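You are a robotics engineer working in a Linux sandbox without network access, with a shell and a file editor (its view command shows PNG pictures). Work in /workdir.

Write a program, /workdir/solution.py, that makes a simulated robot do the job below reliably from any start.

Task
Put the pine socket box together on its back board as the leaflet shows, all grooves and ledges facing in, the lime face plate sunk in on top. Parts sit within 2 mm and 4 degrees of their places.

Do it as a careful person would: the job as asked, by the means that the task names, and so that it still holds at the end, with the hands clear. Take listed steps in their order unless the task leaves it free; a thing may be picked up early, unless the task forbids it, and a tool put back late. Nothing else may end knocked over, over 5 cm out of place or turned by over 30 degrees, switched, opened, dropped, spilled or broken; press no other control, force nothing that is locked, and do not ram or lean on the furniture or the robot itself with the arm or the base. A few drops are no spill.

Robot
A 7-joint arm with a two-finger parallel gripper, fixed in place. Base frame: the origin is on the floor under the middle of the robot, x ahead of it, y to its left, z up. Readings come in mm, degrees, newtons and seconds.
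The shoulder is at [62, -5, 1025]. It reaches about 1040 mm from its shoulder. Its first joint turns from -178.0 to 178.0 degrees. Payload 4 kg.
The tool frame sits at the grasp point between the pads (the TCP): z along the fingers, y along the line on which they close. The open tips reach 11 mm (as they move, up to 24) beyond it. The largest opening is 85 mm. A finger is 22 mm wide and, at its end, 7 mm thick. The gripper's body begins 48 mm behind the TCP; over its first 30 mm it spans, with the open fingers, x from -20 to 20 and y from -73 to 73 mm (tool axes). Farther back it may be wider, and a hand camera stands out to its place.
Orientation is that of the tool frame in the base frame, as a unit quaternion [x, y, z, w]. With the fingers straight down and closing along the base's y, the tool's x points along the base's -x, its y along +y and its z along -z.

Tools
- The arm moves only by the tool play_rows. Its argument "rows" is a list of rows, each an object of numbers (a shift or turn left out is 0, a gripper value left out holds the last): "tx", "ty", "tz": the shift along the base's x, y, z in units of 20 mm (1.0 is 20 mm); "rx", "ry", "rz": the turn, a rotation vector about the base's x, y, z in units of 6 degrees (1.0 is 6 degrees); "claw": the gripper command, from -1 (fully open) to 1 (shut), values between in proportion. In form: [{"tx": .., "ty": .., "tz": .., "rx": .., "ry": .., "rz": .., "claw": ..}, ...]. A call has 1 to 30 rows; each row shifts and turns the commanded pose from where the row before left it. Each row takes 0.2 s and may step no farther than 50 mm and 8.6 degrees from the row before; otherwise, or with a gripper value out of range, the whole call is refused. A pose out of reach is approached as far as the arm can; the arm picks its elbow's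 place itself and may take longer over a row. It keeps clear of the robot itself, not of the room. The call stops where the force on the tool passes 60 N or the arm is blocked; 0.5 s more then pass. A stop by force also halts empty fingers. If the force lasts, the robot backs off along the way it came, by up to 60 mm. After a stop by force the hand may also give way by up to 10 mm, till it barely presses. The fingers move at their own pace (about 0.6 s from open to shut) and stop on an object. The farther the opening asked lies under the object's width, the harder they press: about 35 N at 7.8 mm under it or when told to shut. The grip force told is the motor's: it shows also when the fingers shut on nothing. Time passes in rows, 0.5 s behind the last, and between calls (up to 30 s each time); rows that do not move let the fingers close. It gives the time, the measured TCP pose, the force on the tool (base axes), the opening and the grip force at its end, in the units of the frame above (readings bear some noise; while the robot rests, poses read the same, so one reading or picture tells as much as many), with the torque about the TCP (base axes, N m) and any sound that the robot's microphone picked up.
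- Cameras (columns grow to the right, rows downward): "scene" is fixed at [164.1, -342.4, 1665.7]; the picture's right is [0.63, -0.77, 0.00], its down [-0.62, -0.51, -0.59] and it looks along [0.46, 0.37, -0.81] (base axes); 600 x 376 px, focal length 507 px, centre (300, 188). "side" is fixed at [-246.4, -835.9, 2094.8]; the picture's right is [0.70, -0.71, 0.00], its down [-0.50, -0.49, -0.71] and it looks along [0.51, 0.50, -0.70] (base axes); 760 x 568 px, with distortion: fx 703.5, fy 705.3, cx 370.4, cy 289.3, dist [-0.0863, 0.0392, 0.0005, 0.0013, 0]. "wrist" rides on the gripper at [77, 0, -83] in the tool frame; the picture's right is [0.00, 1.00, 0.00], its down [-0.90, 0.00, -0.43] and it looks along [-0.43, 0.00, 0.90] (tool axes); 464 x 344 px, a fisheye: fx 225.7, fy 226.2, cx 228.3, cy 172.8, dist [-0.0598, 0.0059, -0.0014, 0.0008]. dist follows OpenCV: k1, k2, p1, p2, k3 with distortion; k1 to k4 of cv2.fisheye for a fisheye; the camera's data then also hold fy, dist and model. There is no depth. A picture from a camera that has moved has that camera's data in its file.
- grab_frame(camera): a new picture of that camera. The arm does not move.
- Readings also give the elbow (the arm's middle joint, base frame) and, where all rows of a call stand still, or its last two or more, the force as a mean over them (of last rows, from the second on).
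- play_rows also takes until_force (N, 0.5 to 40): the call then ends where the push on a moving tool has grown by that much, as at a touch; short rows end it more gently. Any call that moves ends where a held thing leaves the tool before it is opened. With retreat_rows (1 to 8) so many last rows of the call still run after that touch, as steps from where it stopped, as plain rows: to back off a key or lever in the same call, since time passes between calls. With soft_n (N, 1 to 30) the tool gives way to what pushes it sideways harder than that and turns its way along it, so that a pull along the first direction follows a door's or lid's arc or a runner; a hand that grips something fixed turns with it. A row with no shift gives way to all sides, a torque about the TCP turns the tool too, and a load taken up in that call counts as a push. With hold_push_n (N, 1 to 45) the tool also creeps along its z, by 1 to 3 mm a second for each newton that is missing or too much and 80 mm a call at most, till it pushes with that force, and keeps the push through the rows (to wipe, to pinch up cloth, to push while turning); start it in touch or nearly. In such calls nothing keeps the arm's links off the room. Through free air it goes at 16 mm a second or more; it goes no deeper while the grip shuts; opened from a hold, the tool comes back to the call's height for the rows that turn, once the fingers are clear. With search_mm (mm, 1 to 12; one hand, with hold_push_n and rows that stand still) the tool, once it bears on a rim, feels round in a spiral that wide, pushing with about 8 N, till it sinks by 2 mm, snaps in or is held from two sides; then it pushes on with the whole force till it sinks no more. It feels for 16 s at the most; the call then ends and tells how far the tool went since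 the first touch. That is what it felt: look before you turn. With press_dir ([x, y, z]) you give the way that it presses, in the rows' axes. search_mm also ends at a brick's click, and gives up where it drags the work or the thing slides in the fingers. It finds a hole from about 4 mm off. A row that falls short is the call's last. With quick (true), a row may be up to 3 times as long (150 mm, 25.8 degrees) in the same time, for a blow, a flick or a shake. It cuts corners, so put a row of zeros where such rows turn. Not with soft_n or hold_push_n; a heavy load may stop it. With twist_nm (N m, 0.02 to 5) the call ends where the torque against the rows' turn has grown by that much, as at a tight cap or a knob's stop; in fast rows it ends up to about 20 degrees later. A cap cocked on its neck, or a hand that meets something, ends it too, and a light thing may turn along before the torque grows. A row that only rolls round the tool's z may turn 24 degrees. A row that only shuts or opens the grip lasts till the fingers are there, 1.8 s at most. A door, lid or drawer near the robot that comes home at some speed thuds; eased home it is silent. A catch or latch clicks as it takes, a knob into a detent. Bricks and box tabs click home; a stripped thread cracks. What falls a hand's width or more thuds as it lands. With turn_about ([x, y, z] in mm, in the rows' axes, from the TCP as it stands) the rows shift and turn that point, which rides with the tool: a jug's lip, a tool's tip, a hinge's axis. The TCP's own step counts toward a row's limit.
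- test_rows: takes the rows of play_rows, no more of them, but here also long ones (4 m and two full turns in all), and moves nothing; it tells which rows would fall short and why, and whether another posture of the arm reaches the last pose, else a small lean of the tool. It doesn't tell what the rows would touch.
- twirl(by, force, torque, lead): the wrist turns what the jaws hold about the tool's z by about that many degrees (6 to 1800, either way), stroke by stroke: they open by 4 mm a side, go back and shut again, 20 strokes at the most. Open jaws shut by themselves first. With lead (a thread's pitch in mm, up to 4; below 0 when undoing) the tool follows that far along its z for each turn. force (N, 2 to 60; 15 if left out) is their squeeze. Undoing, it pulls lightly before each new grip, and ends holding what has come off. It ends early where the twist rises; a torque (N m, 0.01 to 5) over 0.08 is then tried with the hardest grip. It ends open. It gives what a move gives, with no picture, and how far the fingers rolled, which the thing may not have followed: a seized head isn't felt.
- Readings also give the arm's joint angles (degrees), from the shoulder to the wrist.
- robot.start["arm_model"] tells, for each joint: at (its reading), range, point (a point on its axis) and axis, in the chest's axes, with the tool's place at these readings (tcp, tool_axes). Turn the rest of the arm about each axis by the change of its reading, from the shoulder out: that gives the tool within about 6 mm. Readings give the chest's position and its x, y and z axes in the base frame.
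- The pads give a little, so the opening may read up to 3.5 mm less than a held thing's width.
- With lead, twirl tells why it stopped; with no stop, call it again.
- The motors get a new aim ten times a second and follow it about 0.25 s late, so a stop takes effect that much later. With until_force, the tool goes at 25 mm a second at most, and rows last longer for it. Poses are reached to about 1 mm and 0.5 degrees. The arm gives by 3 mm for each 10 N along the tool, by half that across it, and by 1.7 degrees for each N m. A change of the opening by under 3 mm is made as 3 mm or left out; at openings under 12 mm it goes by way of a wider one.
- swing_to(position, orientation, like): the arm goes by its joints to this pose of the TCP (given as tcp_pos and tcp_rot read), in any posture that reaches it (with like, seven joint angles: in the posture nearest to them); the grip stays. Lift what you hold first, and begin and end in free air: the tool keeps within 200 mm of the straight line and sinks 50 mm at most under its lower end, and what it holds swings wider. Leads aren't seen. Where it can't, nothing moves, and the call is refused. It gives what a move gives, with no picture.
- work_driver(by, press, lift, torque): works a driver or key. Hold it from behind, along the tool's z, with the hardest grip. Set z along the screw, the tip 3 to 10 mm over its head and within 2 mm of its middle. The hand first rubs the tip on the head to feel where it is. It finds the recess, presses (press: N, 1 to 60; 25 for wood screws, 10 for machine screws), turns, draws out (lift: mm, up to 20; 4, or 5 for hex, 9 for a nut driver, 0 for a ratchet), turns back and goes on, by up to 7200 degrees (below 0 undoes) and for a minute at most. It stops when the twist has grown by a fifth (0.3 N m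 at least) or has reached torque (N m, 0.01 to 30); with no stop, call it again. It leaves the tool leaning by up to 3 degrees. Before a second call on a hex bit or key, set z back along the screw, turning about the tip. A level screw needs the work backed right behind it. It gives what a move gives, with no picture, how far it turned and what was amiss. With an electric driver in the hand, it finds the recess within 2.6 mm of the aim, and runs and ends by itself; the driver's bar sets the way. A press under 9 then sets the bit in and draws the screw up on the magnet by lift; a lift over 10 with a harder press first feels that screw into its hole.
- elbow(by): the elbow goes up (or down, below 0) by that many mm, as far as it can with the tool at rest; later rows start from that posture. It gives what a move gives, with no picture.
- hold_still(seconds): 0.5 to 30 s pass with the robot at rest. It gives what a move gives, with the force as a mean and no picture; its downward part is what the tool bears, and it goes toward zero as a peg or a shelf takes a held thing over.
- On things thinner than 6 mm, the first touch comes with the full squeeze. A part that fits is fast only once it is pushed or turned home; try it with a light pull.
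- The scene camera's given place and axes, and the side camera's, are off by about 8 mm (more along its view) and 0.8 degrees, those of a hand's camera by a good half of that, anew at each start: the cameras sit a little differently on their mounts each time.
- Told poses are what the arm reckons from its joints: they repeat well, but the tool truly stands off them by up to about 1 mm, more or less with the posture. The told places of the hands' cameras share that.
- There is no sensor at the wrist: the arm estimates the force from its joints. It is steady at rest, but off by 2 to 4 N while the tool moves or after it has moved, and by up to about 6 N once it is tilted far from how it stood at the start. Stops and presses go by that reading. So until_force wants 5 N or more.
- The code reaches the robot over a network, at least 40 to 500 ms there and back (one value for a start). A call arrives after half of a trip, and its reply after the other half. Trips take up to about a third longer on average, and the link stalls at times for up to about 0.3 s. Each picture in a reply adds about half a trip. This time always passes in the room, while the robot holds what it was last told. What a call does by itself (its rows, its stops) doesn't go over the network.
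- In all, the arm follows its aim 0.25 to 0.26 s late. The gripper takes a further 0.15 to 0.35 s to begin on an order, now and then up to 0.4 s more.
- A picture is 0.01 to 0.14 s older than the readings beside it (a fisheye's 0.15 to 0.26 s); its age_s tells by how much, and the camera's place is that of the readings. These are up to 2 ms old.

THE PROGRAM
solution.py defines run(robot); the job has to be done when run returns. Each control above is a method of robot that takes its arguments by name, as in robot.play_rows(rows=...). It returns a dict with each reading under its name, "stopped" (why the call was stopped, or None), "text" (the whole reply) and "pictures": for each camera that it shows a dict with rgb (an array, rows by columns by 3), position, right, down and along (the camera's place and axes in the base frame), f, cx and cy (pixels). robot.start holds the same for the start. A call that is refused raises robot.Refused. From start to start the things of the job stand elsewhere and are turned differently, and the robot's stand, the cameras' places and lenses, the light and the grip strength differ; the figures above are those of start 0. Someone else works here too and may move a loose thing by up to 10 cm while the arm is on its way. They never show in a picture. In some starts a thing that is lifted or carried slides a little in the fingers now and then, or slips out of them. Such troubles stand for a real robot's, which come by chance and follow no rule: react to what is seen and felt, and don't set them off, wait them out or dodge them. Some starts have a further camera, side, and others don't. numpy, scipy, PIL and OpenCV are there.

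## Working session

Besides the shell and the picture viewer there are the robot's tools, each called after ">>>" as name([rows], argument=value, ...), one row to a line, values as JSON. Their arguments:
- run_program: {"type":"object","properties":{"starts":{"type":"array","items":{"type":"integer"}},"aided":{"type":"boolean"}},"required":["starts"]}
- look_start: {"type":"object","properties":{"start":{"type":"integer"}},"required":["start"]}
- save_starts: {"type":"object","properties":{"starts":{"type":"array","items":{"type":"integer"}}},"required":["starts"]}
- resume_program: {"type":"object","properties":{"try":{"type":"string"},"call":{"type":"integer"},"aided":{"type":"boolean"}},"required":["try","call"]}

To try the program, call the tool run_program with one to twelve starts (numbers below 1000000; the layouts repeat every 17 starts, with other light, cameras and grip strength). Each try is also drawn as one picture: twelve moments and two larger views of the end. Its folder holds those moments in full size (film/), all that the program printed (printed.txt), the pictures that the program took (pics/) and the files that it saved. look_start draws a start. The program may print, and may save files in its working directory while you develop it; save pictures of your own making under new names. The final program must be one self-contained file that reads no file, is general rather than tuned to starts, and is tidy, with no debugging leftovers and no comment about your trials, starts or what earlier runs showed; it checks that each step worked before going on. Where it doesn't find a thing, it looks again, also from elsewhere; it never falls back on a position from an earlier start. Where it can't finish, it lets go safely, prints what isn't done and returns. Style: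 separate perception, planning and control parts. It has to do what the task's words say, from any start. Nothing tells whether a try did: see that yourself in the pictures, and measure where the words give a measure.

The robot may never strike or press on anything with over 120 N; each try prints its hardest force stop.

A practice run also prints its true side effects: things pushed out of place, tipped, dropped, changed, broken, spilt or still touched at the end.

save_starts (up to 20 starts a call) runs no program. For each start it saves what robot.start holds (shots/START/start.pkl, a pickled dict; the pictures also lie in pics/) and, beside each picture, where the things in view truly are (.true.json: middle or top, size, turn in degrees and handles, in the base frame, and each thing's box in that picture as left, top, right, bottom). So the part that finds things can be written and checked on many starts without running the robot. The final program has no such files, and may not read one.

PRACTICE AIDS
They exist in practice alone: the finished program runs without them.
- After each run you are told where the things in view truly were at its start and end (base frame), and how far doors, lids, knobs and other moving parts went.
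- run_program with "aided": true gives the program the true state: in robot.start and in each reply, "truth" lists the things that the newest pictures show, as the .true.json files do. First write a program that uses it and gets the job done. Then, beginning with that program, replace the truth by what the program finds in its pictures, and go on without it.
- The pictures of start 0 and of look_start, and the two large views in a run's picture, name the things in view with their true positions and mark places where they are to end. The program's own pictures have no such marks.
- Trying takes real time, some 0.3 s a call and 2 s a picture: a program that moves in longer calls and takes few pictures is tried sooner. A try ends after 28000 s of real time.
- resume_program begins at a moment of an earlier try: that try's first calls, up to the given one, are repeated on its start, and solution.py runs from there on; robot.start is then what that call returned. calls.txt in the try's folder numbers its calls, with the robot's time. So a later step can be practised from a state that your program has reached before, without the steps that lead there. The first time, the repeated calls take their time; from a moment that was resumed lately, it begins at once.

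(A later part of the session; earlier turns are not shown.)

```bash
cd /workdir; cat src/d_plan.py
```

```text
# ======================================================================
# Planning: the kit, the scene, and where the hand can go
# ======================================================================

LET_GO = 10.0  # how far the fingers open to let go of a part


@dataclass
class Grip:
    tool: np.ndarray  # the tool's pose in the part's frame
    width: float      # what the fingers close on
    cost: float

    @property
    def opening(self):
        return min(self.width + (18 if self.width < 10 else 24 if self.width < 20 else 14), 85)


@dataclass(eq=False)
class Kind:
    """One sort of part, and how it is held and mounted."""
    shape: Shape
    colour: int
    faces: list                                # the ways up in which it can lie on the table
    same: list                                 # the turns that leave it the same
    seats: list = field(default_factory=list)  # its places, in the board's frame
    entry: float = 0.0                         # how far over its seat it first meets the box
    grips: list = field(default_factory=list)

    @property
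    def name(self):
        return self.shape.name

    @property
    def handed(self):
        """Whether it has a face that must look into the box."""
        return len(self.same) == 1


def top_grips(shape, width, depth, yaws, offsets, x=0.0, cost=0.0):
    """Grips from above that reach that deep, shifted along the tool's x and pitched about the pads."""
    pads = shape.high[2] - depth / 2
    return [Grip(tool_down(x, 0, pads, yaw) @ pose(offset, pitch=pitch) @ pose(z=depth / 2 - tip_reach(width)),
                 width, cost + 0.5 * rank + abs(pitch) / 10)
            for yaw in yaws for rank, offset in enumerate(offsets) for pitch in (0, 8, -8, 16, -16, 25, -25)]


def side_grip(width, closing, approach, tip, cost):
    """The grip that closes along one direction and comes along another, with the fingertips at tip."""
    T = np.eye(4)
    T[:3, :3] = np.column_stack([np.cross(closing, approach), closing, approach])
    T[:3, 3] = tip - tip_reach(width) * approach
    return Grip(T, width, cost)


def turning_grips(shape):
    """Grips from all round, square or at 45 degrees, with which a part that lies wrongly can be stood up."""
    found = []
    for axis, sign, angle in itertools.product(range(3), (1, -1), np.radians(range(0, 360, 45))):
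        closing = sign * np.eye(3)[axis]
        approach = np.roll([0, np.cos(angle), np.sin(angle)], axis).round(6)
        if np.count_nonzero(approach) == 1:
            depth = np.minimum(shape.high - 2, 20 - shape.high)
        else:
            depth = np.minimum(shape.high - 10, 0)
        grip = side_grip(shape.size[axis], closing, approach, np.sign(approach) * depth, 5)
        body = Solids([(hand_boxes(0)[:4], grip.tool)])
        if grip.width < 65 and body.gap_to(Solids([(shape.hull, pose())])) > 4:
            found.append(grip)
    return found


def lying_dowel_grips():
    """The dowel across the tips, and in one corner of the pads, from where it can be turned upright."""
    across, slanted = np.array([0, 1.0, 0]), unit(np.array([1.0, 0, -1.0]))
    return [side_grip(6, across, np.eye(3)[0], np.array([2.6, 0, 0]), 3)] + [
        side_grip(6, sign * across, slanted, np.array([-5.2, 0, 3.0]), 5) for sign in (1, -1)]


BLOCKS = Kind(BLOCK, TAN, FACES[:1], HALF_TURNS[:2])
DOWELS = Kind(DOWEL, TAN, FACES[2:3], [T @ pose(yaw=yaw) for T in HALF_TURNS[::2] for yaw in range(0, 360, 30)],
              [pose(x, y, 6) for x, y in HOLES], 9, top_grips(DOWEL, 6, 15, [0], [0]) + lying_dowel_grips())
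SIDES = Kind(SIDE, RED, FACES, [pose()], [pose(0, -33, 20, 180), pose(0, 33, 20)], 21,
             top_grips(SIDE, 14, 20, [0, 180], [15, 30, -10, -30]) + turning_grips(SIDE))
ENDS = Kind(END, TAN, FACES, [pose()], [pose(-92, 0, 20, 90), pose(92, 0, 20, -90)], 40,
            top_grips(END, 12, 20, [0, 180], [0, 8, -8]) + turning_grips(END))
PLATES = Kind(PLATE, LIME, FACES[:1], HALF_TURNS, [pose(z=39)], 3,
              top_grips(PLATE, 22, 7, [90, 270], [0], 30) + top_grips(PLATE, 22, 3.6, [90, 270], [0], 30, cost=3))
STEPS = DOWELS, SIDES, ENDS, PLATES
BLOCK_HOLES = [pose(x, 0, 13) for x in (-60, -20, 20, 60)]


def corner_first(shape):
    """Poses, from its seat, that work a plate into its recess.

    One corner dips in and is pushed against both walls; then the far end and the far edge are laid down.
    """
    corner = pose(*shape.high[:2], shape.low[2])
    return [corner @ pose(x, y, z, 0, pitch, roll) @ inv(corner) for x, y, z, pitch, roll in (
        (-2.2, -2.2, 6.0, 2, -6), (-2.2, -2.2, 1.3, 2, -6), (1.4, 1.6, 1.3, 2, -6), (1.4, 1.6, 1.3, 0, -6),
        (0.0, 1.6, 1.3, 0, -4), (0.0, 1.6, 1.1, 0, 0), (0.0, 0.0, 1.1, 0, 0))]


@dataclass(eq=False)
class Thing:
    kind: Kind
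    local: np.ndarray        # its pose on its carrier, or in the base frame if it has none
    carrier: object = None   # the board, the dowel block or the arm
    seat: int = None         # which of its kind's seats it sits in
    lost: bool = False       # whether it has to be looked for
    inspected: bool = False  # whether it is known which way it faces

    @property
    def pose(self):
        return self.local if self.carrier is None else self.carrier.pose @ self.local

    def put(self, local, carrier=None, seat=None):
        self.local, self.carrier, self.seat = local, carrier, seat


class Scene:
    """What is known of the table and of the things on it."""

    def __init__(self):
        self.table = None
        self.leaflet = []
        self.board = None
        self.plate_rest = None
        self.things = []

    @property
    def level(self):
        return self.table[1][2, 3]

    @property
    def region(self):
        corners = apply(self.table[1], self.table[0].corners)[:, :2]
        return corners.min(0) - 30, corners.max(0) + 30

    def enter(self, thing):
        """Add a thing that was found at the start, with what goes with it."""
        self.things.append(thing)
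        if thing.kind is BLOCKS:
            self.things += [Thing(DOWELS, hole, thing) for hole in BLOCK_HOLES]
        if thing.kind is PLATES:
            self.plate_rest = PLATE_REST.resting(thing.pose, self.level)

    def resting(self, kind, face):
        """The pose over the origin in which a thing lies that way up on the table, or the plate on its rest."""
        return kind.shape.resting(face, self.level + (PLATE_REST.size[2] if kind is PLATES else 0))

    def loose(self, kind):
        return [t for t in self.things if t.kind is kind and t.seat is None]

    def mounted(self):
        return [t for t in self.things if t.seat is not None]

    def empty_seats(self, kind):
        return sorted(set(range(len(kind.seats))) - {t.seat for t in self.things if t.kind is kind})

    def on_box(self, thing):
        """Whether a loose thing lies on the board, where it is in the way."""
        over_board = Solids([(BOARD.hull + [0, 0, 0, 0, 0, 60], self.board.pose)])
        return Solids([(thing.kind.shape.hull, thing.pose)]).gap_to(over_board) < 0

    def covered(self, thing):
        """Whether a part of a later step is mounted on or in this one."""
        later = [(t.kind.shape.hull, t.pose) for t in self.mounted() if STEPS.index(t.kind) > STEPS.index(thing.kind)]
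        return bool(later) and Solids([(thing.kind.shape.hull, thing.pose)]).gap_to(Solids(later)) < -1

    def box(self, but=()):
        """The board with what is mounted on it, as one shape."""
        return Group("box", [(BOARD, np.eye(4))] + [(t.kind.shape, t.local) for t in self.mounted() if t not in but])

    def bodies(self, but=()):
        """(shape, pose) of all that stands on the table, less the things given and what they carry."""
        found = [(LEAFLET, T) for T in self.leaflet]
        found += [(t.kind.shape, t.pose) for t in self.things if not (t.lost or t in but or t.carrier in but)]
        if self.board not in but:
            found += [(BOARD, self.board.pose), (JIG, self.board.pose)]
        if self.plate_rest is not None:
            found.append((PLATE_REST, self.plate_rest))
        return found

    def obstacles(self, but=()):
        """All that the hand must keep off, with the wall behind the table and the room beyond its ends."""
        table, T = self.table
        x, y = table.high[:2]
        room = np.array([[x, x + 200, -y - 400, y + 400, -60, 900], [-x, x, y + 35, y + 400, -60, 280],
                         [-x, x, -y - 400, -y - 35, -60, 280]])
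        return Solids([(table.boxes, T), (room, T)] + [
            (shape.boxes if shape in (PLATE_REST, JIG) else shape.hull, at) for shape, at in self.bodies(but)])


@dataclass
class Transfer:
    """How to take a thing to a goal."""
    cost: float
    thing: Thing
    grip: Grip
    pick: np.ndarray   # the tool's pose when the fingers close
    same: np.ndarray   # the turn of the thing's frame, one that leaves it the same, in which the grip is meant
    goal: np.ndarray   # the pose of that frame at the end
    final: bool        # False if the goal is only a spot on the table, for a new grip

    def before(self, distance):
        """The tool's pose that far before the pick, on a way that runs down along the faces to be gripped."""
        closing = (self.thing.pose @ self.same @ self.grip.tool)[:3, 1]
        return shifted(self.pick, *(distance * unit(UP - closing * closing[2])))


class Planner:
    """Finds tool poses and ways between them that are in reach and clear of the scene."""

    HOVER = 65.0
    MARGIN = 18.0

    def __init__(self, start, scene):
        self.scene = scene
        model = start["arm_model"]
        joints = np.array(model["point"])
        self.base = joints[0, :2] + start["chest position"][:2]
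        self.shoulder = np.r_[self.base, joints[1, 2] + start["chest position"][2]]
        self.upper_arm, self.forearm = norm(joints[3] - joints[1]), norm(joints[5] - joints[3])
        self.hand_length = norm(joints[5] - model["tcp"])

    # ---- the arm's reach

    def wrist(self, T):
        return T[:3, 3] - self.hand_length * T[:3, 2] - self.shoulder

    def slack(self, T):
        """How much farther the arm could stretch at this pose."""
        return self.upper_arm + self.forearm - 9 - norm(self.wrist(T))

    def elbow(self, T):
        """Where the elbow is, from the shoulder, when it stands as high as it can."""
        wrist = self.wrist(T)
        along = min((self.upper_arm ** 2 - self.forearm ** 2 + wrist @ wrist) / (2 * norm(wrist)), self.upper_arm)
        out = unit(wrist)
        return along * out + np.sqrt(self.upper_arm ** 2 - along ** 2) * unit(UP - out * out[2])

    def posture(self, T):
        """With the elbow up: the lean of the upper arm, the bend of the wrist and the turn of the last joint."""
        wrist, elbow = self.wrist(T), self.elbow(T)
        x, y, z = unit(wrist - elbow) @ T[:3, :3]
        return np.degrees([np.arctan2(elbow[:2] @ unit(wrist[:2]), elbow[2]), np.arccos(z), np.arctan2(y, x)])

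    def strain(self, T):
        """A cost for nearing the arm's limits; infinite beyond them."""
        slack = self.slack(T)
        lean, bend, turn = self.posture(T)
        if not 0 < slack < 440 or lean < 12 or not 22 < bend < 110 or abs(turn) > 165:
            return np.inf
        return max(0, 25 - slack) / 10 + max(0, abs(turn) - 140) / 20 + max(0, 20 - lean) / 8

    def heading(self, T):
        """The tool's yaw, counted so that it runs on evenly over the range of the last joint."""
        near = np.degrees(np.arctan2(*self.wrist(T)[1::-1])) + 180 + self.posture(T)[2]
        return near + wrap(yaw_of(T) - near)

    def toward_base(self, T, distance):
        return shifted(T, *(distance * unit(self.base - T[:2, 3])))

    def pulled_in(self, T):
        for distance in range(0, 400, 10):
            if self.slack(self.toward_base(T, distance)) > 0:
                return self.toward_base(T, distance)
        return T

    # ---- ways through free air

    def path(self, start, goal, step):
        """Poses along a straight line; the hand turns the way that keeps the last joint in its range."""
        yaw0, yaw1 = self.heading(start), self.heading(goal)
        lean0, lean1 = (untwist(pose(yaw=-yaw) @ T @ pose(pitch=180)) * [0, 0, 0, 1, 1, 1]
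                        for yaw, T in ((yaw0, start), (yaw1, goal)))
        shift = goal[:3, 3] - start[:3, 3]
        count = int(np.ceil(max(norm(shift) / step, (abs(yaw1 - yaw0) + norm(lean1 - lean0)) / 8, 1)))
        return [pose(*(start[:3, 3] + t * shift), yaw0 + t * (yaw1 - yaw0))
                @ twist(lean0 + t * (lean1 - lean0)) @ pose(pitch=180) for t in np.arange(1, count + 1) / count]

    @staticmethod
    def clearance(poses, gap, obstacles, held=None):
        """The least gap between the obstacles and the hand, with what it holds, over some tool poses."""
        hand = hand_boxes(gap)
        return min(Solids([(hand, T)] + ([(held.kind.shape.hull, T @ held.local)] if held else [])).gap_to(obstacles)
                   for T in poses)

    def route(self, start, goal, gap, held=None):
        """Poses that lead up, across and down to the goal, or None.

        Longer ways keep high enough for any part that may have been moved unseen.
        """
        obstacles = self.scene.obstacles(but=[held])
        table, top = self.scene.table
        unseen = Solids([(table.boxes, shifted(top, z=30 if norm((goal - start)[:2, 3]) > 40 else -20))])
        floor = min(self.clearance([start, goal], gap, obstacles, held), 1) - 1
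        step = 18 if held else 30
        best, least = None, np.inf
        for rise, pull in sorted(itertools.product((0, 25, 60, 120, 220), (0, 90, 200)), key=sum):
            if rise + pull >= least:
                break
            up, over = (self.pulled_in(at_height(T, max(start[2, 3], goal[2, 3]) + rise)) for T in (start, goal))
            stops = [up, self.toward_base(up, pull), self.toward_base(over, pull), over]
            across = [T for a, b in zip(stops, stops[1:]) if not np.allclose(a, b) for T in self.path(a, b, step)]
            path = self.path(start, up, 20) + across + self.path(over, goal, 20)
            room = min(self.clearance(across + [up], gap, solids, held) for solids in (obstacles, unseen))
            cost = rise + pull + 20 * max(0, self.MARGIN - room) + 150 * sum(np.isinf(self.strain(T)) for T in path)
            if cost < least and self.clearance(path, gap, obstacles, held) > floor:
                best, least = path, cost
        return best

    def viewpoint(self, points, offset, yaw, gap):
        """A free tool pose near that yaw, with the camera looking at the points from about that offset; or None."""
        options, middle = [], points.mean(0)
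        outward = np.r_[unit(middle[:2] - self.base), 0]
        for turn, pitch in itertools.product(range(-180, 180, 30), (0, -20, 20, 40)):
            R = tool_down(0, 0, 0, yaw + turn) @ pose(pitch=pitch)
            for lift, pull in itertools.product((0, -40, 40, 100), (0, -50, 50, 120, 220)):
                eye = middle + offset + lift * UP - pull * outward
                x, y, z = ((points - eye) @ R[:3, :3]).T
                aside = np.degrees([np.arctan2(-x, z), np.arctan2(y, np.hypot(x, z))]).T - [10, 0]
                options.append((np.square(aside / [16, 35]).sum(1).max() + abs(turn) / 90 + abs(pitch) / 40
                                + (abs(lift) + abs(pull)) / 40, shifted(R, *(eye - apply(R, HAND_CAMERA)))))
        obstacles = self.scene.obstacles()
        for cost, T in sorted(((cost + self.strain(T), T) for cost, T in options), key=lambda option: option[0]):
            if np.isfinite(cost) and self.clearance([T], gap, obstacles) > self.MARGIN:
                return T
        return None

    # ---- grips

    def station_cost(self, T, gap, rise, obstacles):
        """The cost of working at a tool pose and of coming down to it from that high."""
        if T[2, 2] > -0.6:
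            return np.inf
        poses = [T, shifted(T, z=rise / 2), shifted(T, z=rise)]
        strain = max(map(self.strain, poses[::2]))
        room = self.clearance(poses, gap, obstacles) if np.isfinite(strain) else -np.inf
        if room < -0.8:
            return np.inf
        if room < 9 and self.scene.leaflet:
            strain += max(0, 9 - self.clearance(poses, gap, Solids([(LEAFLET.hull, at) for at in self.scene.leaflet])))
        return strain + max(0, 6 - room) / 2 + 2 * max(0, 1 - room)

    def placing(self, kind, grip, goal, obstacles):
        """(cost, pose) of the best way round to mount a part at the goal with this grip."""
        options = []
        for same in kind.same:
            T = goal @ same @ grip.tool
            off_centre = norm((apply(T, HAND_CAMERA) - self.scene.board.pose[:3, 3])[:2])
            options.append((self.station_cost(T, grip.width + LET_GO, kind.entry + 30, obstacles) + off_centre / 100,
                            goal @ same))
        return min(options, key=lambda option: option[0])

    def picking(self, thing, grip, tool, obstacles):
        """(cost, tool pose, turn of the thing's frame) of the best way to take a thing with this grip.

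        Where it can't be taken squarely, the hand leans and the closing pads right it.
        """
        pads = pose(z=tip_reach(0) - 10)
        for leans in ((0,), (10, -10), (18, -18)) if thing.kind.handed and grip.width < 20 else ((0,),):
            options = []
            for same, lean in itertools.product(thing.kind.same, leans):
                T = thing.pose @ same @ grip.tool @ pads @ pose(roll=lean) @ inv(pads)
                cost = self.station_cost(T, grip.opening, self.HOVER, obstacles) + 0.6 * abs(lean)
                change = norm(untwist(inv(tool) @ T)[3:]) if np.isfinite(cost) else 0
                options.append((cost + change / 400 + 0.3 * (change > 4), T, same))
            best = min(options, key=lambda option: option[0])
            if np.isfinite(best[0]):
                break
        return best

    def transfer(self, thing, goal, tool):
        """The cheapest transfer of a thing straight to its seat, the tool being where it is; or None."""
        obstacles = self.scene.obstacles(but=[thing])
        best = None
        for grip in sorted(thing.kind.grips, key=lambda option: option.cost):
            if best and grip.cost >= best.cost:
                break
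            place_cost, placed = self.placing(thing.kind, grip, goal, obstacles)
            if np.isfinite(place_cost):
                pick_cost, pick, same = self.picking(thing, grip, tool, obstacles)
                if grip.cost + pick_cost + place_cost < (best.cost if best else np.inf):
                    best = Transfer(grip.cost + pick_cost + place_cost, thing, grip, pick, same, placed, True)
        return best

    def free_spots(self, thing):
        """Points on the bare table, well in reach, with the most room all round; the best first."""
        table, T = self.scene.table
        obstacles = Solids([(shape.hull, at) for shape, at in self.scene.bodies(but=[thing])])
        edge = thing.kind.shape.high.max() / 2 + 35
        spots = apply(T, [(x, y, 0) for x, y in itertools.product(
            *(np.arange(edge - half, half - edge, 20) for half in table.high[:2]))])
        column = np.array([[-1.0, 1, -1, 1, 0, 200]])
        worth = np.array([min(Solids([(column, pose(*p))]).gap_to(obstacles), 110) - norm(p - thing.pose[:3, 3]) / 10
                          - abs(norm(p[:2] - self.base) - 500) / 5 for p in spots])
        while np.isfinite(worth.max()):
            spot = spots[worth.argmax()]
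            yield spot
            worth[norm(spots - spot, axis=1) < 70] = -np.inf

    def lying_poses(self, thing, spot):
        """The poses in which a thing could be put down at a spot."""
        shape, (table, T) = thing.kind.shape, self.scene.table
        others = Solids([(other.hull, at) for other, at in self.scene.bodies(but=[thing])])
        poses = [pose(*spot, yaw) @ shape.resting(face, 0) for face in thing.kind.faces for yaw in range(0, 360, 45)]
        return [at for at in poses if Solids([(shape.hull, at)]).gap_to(others) > 12
                and np.all(abs(apply(inv(T) @ at, shape.corners))[:, :2] < table.high[:2] - 10)]

    def parking(self, thing):
        """A free pose on the table for the held thing, the same way up as it is held; or None."""
        obstacles = self.scene.obstacles(but=[thing])
        level = thing.kind.shape.resting(shifted(thing.pose, *-thing.pose[:3, 3]), 0)
        for spot, yaw in itertools.product(itertools.islice(self.free_spots(thing), 5), (0, 45, -45, 90, -90, 180)):
            T = pose(*spot, yaw) @ level
            if (np.isfinite(self.station_cost(T @ inv(thing.local), 45, self.HOVER, obstacles))
                    and Solids([(thing.kind.shape.hull, shifted(T, z=5))]).gap_to(obstacles) > 4):
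                return T
        return None

    def regrip(self, thing, goal, tool, spot):
        """The first of the cheapest chain of transfers that reaches the seat by way of poses at a spot; or None."""
        kind, obstacles = thing.kind, self.scene.obstacles(but=[thing])
        poses = self.lying_poses(thing, spot)
        poses = [T @ same for T in poses for same in kind.same if abs((T @ same)[2, 1]) < 0.1 or kind.handed]
        if not poses:
            return None
        costs = np.array([[self.station_cost(T @ grip.tool, grip.opening, self.HOVER, obstacles)
                           for grip in kind.grips] for T in poses])
        gripping = np.array([grip.cost for grip in kind.grips])
        seating = np.array([self.placing(kind, grip, goal, obstacles)[0] for grip in kind.grips])
        held = seating
        for _ in range(4):
            onward = (costs + gripping + held).min(1).reshape(-1, 1 if kind.handed else 4)
            via = costs + np.repeat(onward.min(1), onward.shape[1])[:, None] + 3
            held = np.minimum(seating, via.min(0))
        best = None
        for grip, column in zip(kind.grips, via.T):
            if grip.cost + column.min() < (best.cost if best else np.inf):
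                pick_cost, pick, same = self.picking(thing, grip, tool, obstacles)
                if grip.cost + pick_cost + column.min() < (best.cost if best else np.inf):
                    best = Transfer(grip.cost + pick_cost + column.min(), thing, grip, pick, same,
                                    poses[column.argmin()], False)
        return best

    def toward(self, thing, goal, tool):
        """The transfer to make next: to the seat, or to a spot on the table if that makes the rest easier."""
        plans = [self.transfer(thing, goal, tool)]
        if not plans[0] or plans[0].cost > 8:
            for spot in itertools.islice(self.free_spots(thing), 5):
                plans.append(self.regrip(thing, goal, tool, spot))
                if any(plans) and len(plans) > 2:
                    break
        return min(filter(None, plans), key=lambda plan: plan.cost, default=None)

    def next_mount(self, kind, tool):
        """(thing, seat) to do next, such that the other things of the kind also suit the seats that are left."""
        things, seats = self.scene.loose(kind), self.scene.empty_seats(kind)
        if not kind.handed:
            return min(things, key=lambda thing: thing.carrier is not None), seats[0]
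        things = [thing for thing in things if self.scene.on_box(thing)] or things
        plans = [[self.transfer(t, self.scene.board.pose @ kind.seats[s], tool) for s in seats] for t in things]
        costs = np.array([[plan.cost if plan else 100 for plan in row] for row in plans])
        row, column = min(zip(*linear_sum_assignment(costs)), key=lambda pair: costs[pair])
        return things[row], seats[column]
```

```bash
cd /workdir; cat src/e_arm.py src/f_job.py
```

```text
# ======================================================================
# Control: the arm
# ======================================================================

class Setback(Exception):
    """A step went wrong; it can be tried again."""


class Stuck(Exception):
    """The job can't be finished."""


class Arm:
    """Moves the tool. Its aim is the pose at which the tool should come to rest after the last order."""

    def __init__(self, robot, planner):
        self.robot, self.planner = robot, planner
        self.reading = robot.start
        self.aim, self.rests = self.pose, 0
        self.hand_eye = HandEye()
        self.hand_eye.pairs.append((self.pose, Picture(robot.start["pictures"]["wrist"]).told))
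        self.hand_eye.solve()

    @property
    def pose(self):
        T = pose(*self.reading["tcp_pos"])
        T[:3, :3] = Rotation.from_quat(self.reading["tcp_rot"]).as_matrix()
        return T

    @property
    def gap(self):
        return self.reading["finger_gap"]

    def rest(self, seconds):
        """Let the tool settle in free air. What it misses its aim by is averaged over the rests at one place."""
        self.reading = self.robot.hold_still(seconds=seconds)
        self.rests = min(self.rests + 1, 4)
        self.aim = between(self.aim, self.pose, 1 / self.rests)

    def view(self):
        """A picture from the hand camera."""
        self.rest(1.0)
        view = View(self.robot.grab_frame(camera="wrist")["pictures"]["wrist"], self.hand_eye, self.gap)
        self.hand_eye.pairs.append((self.pose, view.told))
        return view

    def play(self, path, gap=None, **options):
        """Run through the poses of a path. Returns why the arm stopped early, or None."""
        for first in range(0, len(path), 30):
            poses = [self.aim] + path[first:first + 30]
            steps = [np.r_[(b - a)[:3, 3] / 20, untwist(b @ inv(a))[3:] / 6] for a, b in zip(poses, poses[1:])]
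            rows = [dict(zip(("tx", "ty", "tz", "rx", "ry", "rz"), map(float, step))) for step in steps]
            if gap is not None:
                rows[0]["claw"] = float(np.clip(1 - gap / 42.5, -1, 1))
            self.reading = self.robot.play_rows(rows=rows, **options)
            self.aim = poses[-1]
            if norm(np.sum(steps, 0)) > 3:
                self.rests = 0
            stop = self.reading["stopped"] or ("out of reach" if "out of reach" in self.reading["text"] else None)
            if stop and "on the row's line" in stop:
                line = [between(a, b, t) for a, b in zip(poses, poses[1:]) for t in np.linspace(0, 1, 12)]
                self.aim = min(line, key=lambda T: norm(untwist(inv(T) @ self.pose)))
            elif stop or "hold_push_n" in options:
                self.aim, self.rests = self.pose, 0
            if stop:
                return stop
        return None

    def travel(self, path, gap=None):
        """Run through a path in free air. The elbow wanders aside as the hand turns, so it is raised on the way."""
        for part in np.array_split(np.arange(len(path)), len(path) // 15 + 1):
            stop = self.play([path[k] for k in part], gap)
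            if stop:
                return stop
            if norm(self.reading["elbow"] - self.planner.shoulder - self.planner.elbow(self.pose)) > 55:
                self.reading, self.rests = self.robot.elbow(by=150), 0
        return None

    def move(self, goal, step=20.0, **options):
        """Go straight to the goal."""
        return self.play(self.planner.path(self.aim, goal, step), **options)

    def rise(self, height, step=8.0):
        return self.move(self.planner.pulled_in(shifted(self.aim, z=height)), step)

    def home_in(self, goal):
        """Come down to a goal in free air, with a rest just before it."""
        self.move(shifted(goal, z=1.5), step=3.0)
        self.rest(0.5)
        self.move(goal)

    def grip(self, gap):
        self.play([self.aim], gap)

    def centre_wrist(self, height):
        """Open the hand, rise to that height and turn the last joint to the middle of its range."""
        self.move(at_height(self.aim, height), gap=85)
        start, turn = self.aim, -self.reading["joint angles"][6]
        count = int(abs(turn) / 8) + 1
        self.travel([start @ pose(yaw=-turn * (k + 1) / count) for k in range(count)])


# ======================================================================
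# Control: looking round
# ======================================================================

LIKELY = 0.5
SURVEY_HEIGHT = 1060.0
SURVEY_ARCS = ((520, 15, (44, 22, 0, -22, -44)), (580, 10, (-60, -35, -10, 10, 35, 60)))
CALIBRATION_LOOKS = (((40, -20, 170), 90), ((-20, -50, 190), 135), ((-60, 0, 150), 180),
                     ((20, 50, 155), 180), ((40, 20, 155), 270), ((-30, 40, 190), 240))
SWEEPS = ((-40, 0), (-130, 70), (0, -70))
KIT = {BLOCKS: 1, PLATES: 1, SIDES: 2, ENDS: 2}


class Scout:
    """Takes the hand and its camera about, and keeps the scene up to date."""

    def __init__(self, robot):
        self.scene = Scene()
        self.planner = Planner(robot.start, self.scene)
        self.arm = Arm(robot, self.planner)
        self.held, self.grip = None, None

    # ---- going and looking

    def check_grip(self):
        if self.held and self.arm.gap < self.grip.width - 4:
            raise Setback(f"the {self.held.kind.name} has left the fingers")

    def go(self, goal, gap=None):
        """Go to a pose in free air, round whatever is in the way."""
        path = self.planner.route(self.arm.aim, goal, max(self.arm.gap, gap or 0), self.held)
        if path is None:
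            raise Setback("there is no free way for the hand")
        stop = self.arm.travel(path, gap)
        self.check_grip()
        if stop and (stop != "out of reach" or norm(untwist(inv(goal) @ self.arm.pose)) > 15):
            raise Setback(f"the arm was stopped: {stop}")

    def look(self, points, offset, yaw=None):
        """A list of one view of the points from about that offset; empty if there is no room for the hand."""
        yaw = yaw_of(self.arm.aim) if yaw is None else yaw
        T = self.planner.viewpoint(np.reshape(points, (-1, 3)), np.array(offset), yaw, self.arm.gap)
        if T is None:
            return []
        self.go(T)
        return [self.arm.view()]

    def sweep(self, aside):
        """Views of the whole table, from points shifted that far from its middle line."""
        table, T = self.scene.table
        stations = apply(T, [(0, y, 0) for y in np.linspace(-1, 1, 5) * (table.high[1] - 110)])
        if norm(stations[0] - self.arm.aim[:3, 3]) > norm(stations[-1] - self.arm.aim[:3, 3]):
            stations = stations[::-1]
        return [view for point in stations for view in self.look(point, (*aside, 290), 180)]

    # ---- the first survey

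    def survey(self):
        """Find the table, the leaflet, the board and the parts, and calibrate the hand camera on the board."""
        scene, arm = self.scene, self.arm
        arm.centre_wrist(SURVEY_HEIGHT)
        views = []
        for radius, pitch, bearings in SURVEY_ARCS:
            for bearing in bearings:
                station = pose(*self.planner.base, 0, bearing) @ tool_down(radius, 0, SURVEY_HEIGHT, 180)
                arm.travel(self.planner.path(arm.aim, station @ pose(pitch=pitch), 40))
                views.append(arm.view())
            arm.hand_eye.solve()
            scene.table = find_table(views, table_height(views))
            board = scene.table and find_board(Overview(views, *scene.region), scene.level)
            if board is not None:
                break
        else:
            raise Stuck("the back board was not found")
        scene.board = Thing(None, board)
        scene.leaflet = find_leaflet(Overview(views, *scene.region), scene.level)
        views += self.calibrate_on_board()
        scene.table = find_table(views, scene.board.pose[2, 3] - BOARD_HEIGHT)
        scene.leaflet = find_leaflet(Overview(views, *scene.region), scene.level) or scene.leaflet
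        self.take_stock(views)

    def calibrate_on_board(self):
        board, views = self.scene.board, []
        for lift in (0, 25):
            for offset, yaw in CALIBRATION_LOOKS:
                views += self.look(board.pose[:3, 3], offset + lift * UP, yaw)
            fit = calibrate(self.arm.hand_eye, board.pose, views, False)
            board.put(fit.pose)
            if fit.support > 0.75:
                board.put(calibrate(self.arm.hand_eye, at_height(fit.pose, self.feel_board()), views, True).pose)
                return views
        raise Stuck("the back board could not be measured")

    def feel_board(self):
        """The height of the board's face, felt with the shut fingers."""
        arm, (x, y, z) = self.arm, self.scene.board.pose[:3, 3]
        touch = tool_down(x, y, z + tip_reach(0), 180)
        self.go(shifted(touch, z=60), gap=0)
        arm.move(shifted(touch, z=8), step=6, until_force=10)
        if arm.move(shifted(touch, z=-9), step=1, until_force=6) and abs(arm.pose[2, 3] - touch[2, 3]) < 4:
            z = arm.pose[2, 3] - tip_reach(0)
        arm.rise(50)
        arm.grip(85)
        return z

    def take_stock(self, views):
        """Find every part that is not yet known, looking from further places while some are missing."""
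        def missing(kind):
            return KIT[kind] - sum(thing.kind is kind for thing in self.scene.things)

        for aside in SWEEPS:
            views = views + self.sweep(aside)
            for kind in filter(missing, KIT):
                for score, T in self.find(kind, kind.faces[0], views, self.scene.region, missing(kind)):
                    if score > LIKELY:
                        self.scene.enter(Thing(kind, T))
            if not any(map(missing, KIT)):
                return
            views = []

    # ---- finding things again

    def find(self, kind, face, views, region, count=1, but=()):
        """(likeness, pose) of up to count things of a kind that lie that way up on the table within the region."""
        rest, turns = self.scene.resting(kind, face), HALF_TURNS[1:2] * kind.handed
        return find_things(kind, rest, views, region, self.scene.bodies(but), count, turns)[:count]

    def spot(self, thing, views, radius):
        """Look for a loose thing in the views, round where it was and the same way up. Returns whether it is there."""
        kind, middle, face = thing.kind, thing.pose[:2, 3], face_of(thing.pose)
        score, T = best_fit(kind, thing.pose, views, self.scene.bodies(but=[thing]), span=3.0)
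        if face is not None and thing.pose[2, 3] < self.scene.resting(kind, face)[2, 3] + 2:
            radius += kind.shape.high.max()
            for rival, at in self.find(kind, face, views, (middle - radius, middle + radius), but=[thing]):
                if rival > score + 0.03:
                    score, T = rival, at if kind.handed else nearest_alike(at, thing.pose)
        if score > LIKELY:
            thing.put(T)
        return score > LIKELY

    def seek(self, thing):
        """Find a thing that is not where it was: first round that place, then on the whole table."""
        kind, point = thing.kind, np.r_[thing.pose[:2, 3], self.scene.level]
        thing.lost = True
        self.arm.grip(85)
        views = [view for offset in ((-70, 70, 210), (-70, -70, 210), (50, 0, 210)) for view in self.look(point, offset)]
        region = point[:2] - 200, point[:2] + 200
        for aside in (*SWEEPS, None):
            faces = kind.faces + FACES[:1] * (kind is DOWELS)
            matches = [(score + 0.04 * (face is FACES[0]), T) for face in faces
                       for score, T in self.find(kind, face, views, region, but=[thing])]
            score, T = max(matches, key=lambda match: match[0], default=(0, None))
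            if score > LIKELY + 0.1:
                thing.lost = False
                return thing.put(T)
            if aside:
                views, region = self.sweep(aside), self.scene.region
        raise Stuck(f"the {kind.name} was not found again")

    def inspect(self, thing):
        """Look at a part from both of its sides, to tell which way its grooves and ledge face."""
        kind = thing.kind
        for _ in range(3):
            ends = apply(thing.pose, kind.shape.corners)
            across = unit(np.cross(UP, thing.pose[:3, np.argmin(abs(thing.pose[2, :2]) - [0.5, 0])]))
            views = [view for side in (1, -1) for view in self.look(ends, 80 * side * across + 165 * UP)]
            if self.spot(thing, views, 30):
                return thing.put(best_fit(kind, thing.pose, views, self.scene.bodies([thing]), HALF_TURNS[1:], 2.0)[1])
            self.seek(thing)

    def track_box(self, views, but=()):
        """Follow the board, which has some play in its jig, by all that shows of the box."""
        board, others = self.scene.board, [(t.kind.shape, t.pose) for t in but]
        fit = fit_pose(self.scene.box(but), board.pose, views, (1, 1, 0.3, 0.05, 0.05, 1), others)
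        if fit.support > LIKELY:
            board.put(at_height(fit.pose, board.pose[2, 3]))

    def in_seat(self, thing, views):
        """Whether the views show a mounted part in its seat and the right way round, and its pose in them."""
        kind, others = thing.kind, self.scene.bodies(but=[thing])
        matches = []
        for turn, span, lead in ((pose(), None, 0.0), (pose(), (4, 4, 6, 0, 0, 0), 0.1),
                                 (pose(yaw=180), None, 0.05))[:2 + kind.handed]:
            fit = fit_pose(kind.shape, thing.pose @ turn, views, (1.5,) * 6, others, span)
            matches.append((likeness(kind, fit, views, others) - lead, fit.pose))
        score, T = max(matches, key=lambda match: match[0])
        off = untwist(inv(thing.pose) @ T)
        return bool(score > 0.4 and norm(off[:3]) < 2 and norm(off[3:]) < 4), T

    def check(self, thing, views=()):
        """Check a mounted part. If further views don't show it in its seat either, it counts as loose again."""
        views, points = list(views), apply(thing.pose, thing.kind.shape.corners)
        inward = self.scene.board.pose[:3, 3] - thing.pose[:3, 3]
        for offsets in (((-50, 0, 160),), ((-70, 60, 130), (40, -50, 150))):
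            if views and thing.kind is DOWELS and self.in_seat(thing, views)[0]:
                return
            views += [view for offset in offsets for view in self.look(points, 0.8 * inward + offset, 180)]
            self.track_box(views, but=[thing])
            seated, T = self.in_seat(thing, views)
            if seated:
                return
        thing.put(T)
        thing.lost = True


# ======================================================================
# Control: handling the parts
# ======================================================================

PROBES = [(0, 0), (0, 0)] + [(radius * np.cos(2.4 * k), radius * np.sin(2.4 * k))
                             for k, radius in enumerate(np.linspace(0.8, 2.0, 14))]


class Job(Scout):
    """Mounts the parts one by one, checks each and recovers from setbacks."""

    # ---- taking and letting go

    def measure_hold(self, view):
        """Find how the held part sits between the pads; it may have slid in their plane.

        Of a dowel only the ends show, so it is taken to have slid across its length alone.
        """
        thing = self.held
        self.check_grip()
        closing = np.round(abs(thing.local[1, :3]))
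        sigma, span = np.r_[np.where(closing, 0.5, 1.5), np.where(closing, 2, 0.7)], np.r_[1 - closing, closing] * 9
        if thing.kind is DOWELS:
            sigma, span = sigma * [1, 1, 0.02, 0.1, 0.1, 0.1], span * [1, 1, 0, 0, 0, 0]
        others = self.scene.bodies(but=[thing])
        near, far = (fit_pose(thing.kind.shape, view.tool @ thing.local, [view], sigma, others, reach)
                     for reach in (None, span))
        fit = far if far.support > near.support + 0.08 else near
        if fit.support > 0.4:
            thing.put(inv(view.tool) @ fit.pose, self.arm)

    def approach(self, thing, goal):
        """Bring the open fingers just over a part, following it if it has been moved. Returns the transfer."""
        landmark = thing.carrier or thing
        distances = [Planner.HOVER, 28]
        for _ in range(10):
            plan = self.planner.toward(thing, goal, self.arm.aim)
            if plan is None:
                raise Stuck(f"the {thing.kind.name} can't be taken from where it is")
            if not distances:
                return plan
            before = landmark.pose
            self.go(plan.before(distances.pop(0)), plan.grip.opening)
            if not self.spot(landmark, [self.arm.view()], 30):
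                self.seek(landmark)
            if norm(untwist(inv(before) @ landmark.pose)[:5 if landmark.kind is DOWELS else 6]) > 8:
                distances = [Planner.HOVER, 28]
                if thing.kind.handed:
                    self.inspect(thing)
        raise Setback(f"the {thing.kind.name} does not stay where it is seen")

    def pick(self, plan):
        arm, thing, name = self.arm, plan.thing, plan.thing.kind.name
        self.go(plan.before(28), plan.grip.opening)
        if arm.move(plan.before(4), step=5, until_force=8):
            raise Setback(f"the fingers met something on their way to the {name}")
        arm.home_in(plan.pick)
        arm.grip(0)
        if abs(arm.gap - plan.grip.width) > 3:
            arm.grip(plan.grip.opening)
            raise Setback(f"the fingers missed the {name}")
        hold = inv(plan.grip.tool)
        hold[[0, 2], 3] = (inv(arm.pose) @ thing.pose)[[0, 2], 3]
        self.held, self.grip = thing, plan.grip
        thing.put(hold, arm)
        for step in (3, 7):
            arm.rise(14, step)
            self.check_grip()
        self.measure_hold(arm.view())

    def release(self):
        """Take the load off the fingers, open them and rise."""
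        arm, thing = self.arm, self.held
        arm.move(at_height(arm.aim, arm.pose[2, 3] + 0.3))
        thing.put(thing.pose)
        self.held = None
        arm.grip(arm.gap + LET_GO)
        arm.rise(30)

    def tool_for(self, goal, height=0.0):
        """The tool's pose that has the held part that high over the goal."""
        return shifted(goal @ inv(self.held.local), z=height)

    def height_over(self, goal):
        return self.held.pose[2, 3] - goal[2, 3]

    def lower(self, goal, force=6):
        """Lower the held part till it bears on something. Returns how high over the goal it is then."""
        drop = self.height_over(goal) + 7
        self.arm.move(shifted(self.arm.aim, z=-drop), step=max(1.5, drop / 28), until_force=force)
        self.check_grip()
        return self.height_over(goal)

    def set_down(self, goal):
        for height in (25, 8):
            self.go(self.tool_for(goal, height))
            self.measure_hold(self.arm.view())
        self.arm.move(self.tool_for(goal, 6))
        self.lower(goal)
        self.release()

    # ---- putting a part in

    def enter_straight(self, goal):
        """Lower the held part. Returns whether it has gone in; then it must not be lifted, for it may bind."""
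        arm, thing, entry = self.arm, self.held, self.held.kind.entry
        arm.home_in(self.tool_for(goal, entry + 3))
        arm.move(shifted(arm.aim, z=-8), step=0.8, until_force=5)
        if self.height_over(goal) > entry - 4:
            arm.move(shifted(arm.aim, z=-5), step=0.8, until_force=7)
        self.check_grip()
        if self.height_over(goal) > entry - 4.5:
            thing.put(inv(arm.pose) @ at_height(thing.pose, goal[2, 3] + entry), arm)
            return False
        for force in (6, 10, 16):
            if self.lower(goal, force) < 2.5:
                break
        return True

    def enter_tilted(self, goal):
        """Work the plate into its recess. Returns whether it has sunk in."""
        arm = self.arm
        stages = [self.tool_for(goal @ T) for T in corner_first(PLATE)]
        arm.move(shifted(stages[0], z=3), step=3)
        arm.home_in(stages[0])
        arm.play([between(a, b, t) for a, b in zip(stages, stages[1:]) for t in (1 / 3, 2 / 3, 1, 1)], until_force=10)
        self.check_grip()
        return self.lower(goal) < 1.6 and tilt_of(self.held.pose) < 1.5

    def line_up(self, seat, height):
        """Hold the part that high over the box, and measure both."""
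        self.go(self.tool_for(self.scene.board.pose @ seat, self.held.kind.entry + height))
        view = self.arm.view()
        self.measure_hold(view)
        self.track_box([view], but=[self.held])

    def insert(self, seat):
        """Bring the held part into its seat, given in the board's frame; where it meets a rim, try a little aside."""
        kind = self.held.kind
        enter = self.enter_tilted if kind is PLATES else self.enter_straight
        self.line_up(seat, 25)
        for x, y in PROBES:
            self.line_up(seat, 9)
            goal = self.scene.board.pose @ seat @ pose(x, y)
            if enter(goal):
                return
            self.arm.rise(kind.entry + 9 - self.height_over(goal), step=2)
        raise Setback(f"the {kind.name} does not go in")

    # ---- the steps of the job

    def mount(self, kind):
        """Take one part of a kind to its seat, with new grips on the way if need be, and check it there."""
        scene = self.scene
        if not scene.loose(kind):
            self.take_stock([])
        if not scene.loose(kind):
            raise Stuck(f"a {kind.name} is missing")
        for thing in scene.loose(kind):
            if thing.lost:
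                self.seek(thing)
            if kind.handed and not thing.inspected:
                self.inspect(thing)
                thing.inspected = True
        thing, seat = self.planner.next_mount(kind, self.arm.aim)
        for _ in range(6):
            plan = self.approach(thing, scene.board.pose @ kind.seats[seat])
            local = inv(scene.board.pose) @ plan.goal
            self.pick(plan)
            if plan.final:
                self.insert(local)
                self.release()
                thing.put(kind.seats[seat], scene.board, seat)
                self.go(self.planner.pulled_in(shifted(self.arm.aim, z=35)))
                return self.check(thing, [self.arm.view()])
            self.set_down(plan.goal)
        raise Setback(f"the {kind.name} could not be turned for its seat")

    def free_hand(self):
        """After a setback: put down what is still held, and rise clear."""
        arm, thing = self.arm, self.held
        if thing and arm.gap > self.grip.width - 4:
            arm.rise(35, step=4)
            goal = self.planner.parking(thing)
            if goal is not None:
                self.set_down(goal)
            else:
                self.lower(thing.kind.shape.resting(thing.pose, self.scene.level))
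                self.release()
        elif thing:
            thing.put(thing.pose)
            thing.lost, thing.inspected, self.held = True, False, None
        arm.rise(max(self.scene.level + 130 - arm.pose[2, 3], 5), step=6)

    def assemble(self):
        self.survey()
        scene, shaken = self.scene, False
        for _ in range(20):
            try:
                if shaken:
                    self.free_hand()
                    shaken = False
                kind = next(filter(scene.empty_seats, STEPS), None)
                if kind is None:
                    return self.go(self.planner.pulled_in(shifted(self.arm.aim, z=60)))
                self.mount(kind)
            except Setback as trouble:
                print(f"Trying again: {trouble}.")
                shaken = True
        raise Stuck("there were too many setbacks")

    def give_up(self):
        if self.scene.board is not None:
            for _ in range(3):
                with suppress(Setback):
                    return self.free_hand()
        self.arm.grip(85)


def run(robot):
    job = Job(robot)
    try:
        job.assemble()
    except (Stuck, Setback, robot.Refused) as trouble:
        job.give_up()
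        left = [f"{len(job.scene.empty_seats(kind))} x {kind.name}" for kind in STEPS if job.scene.empty_seats(kind)]
        print(f"Not finished: {trouble}. Not mounted: {', '.join(left) or 'nothing'}.")
```

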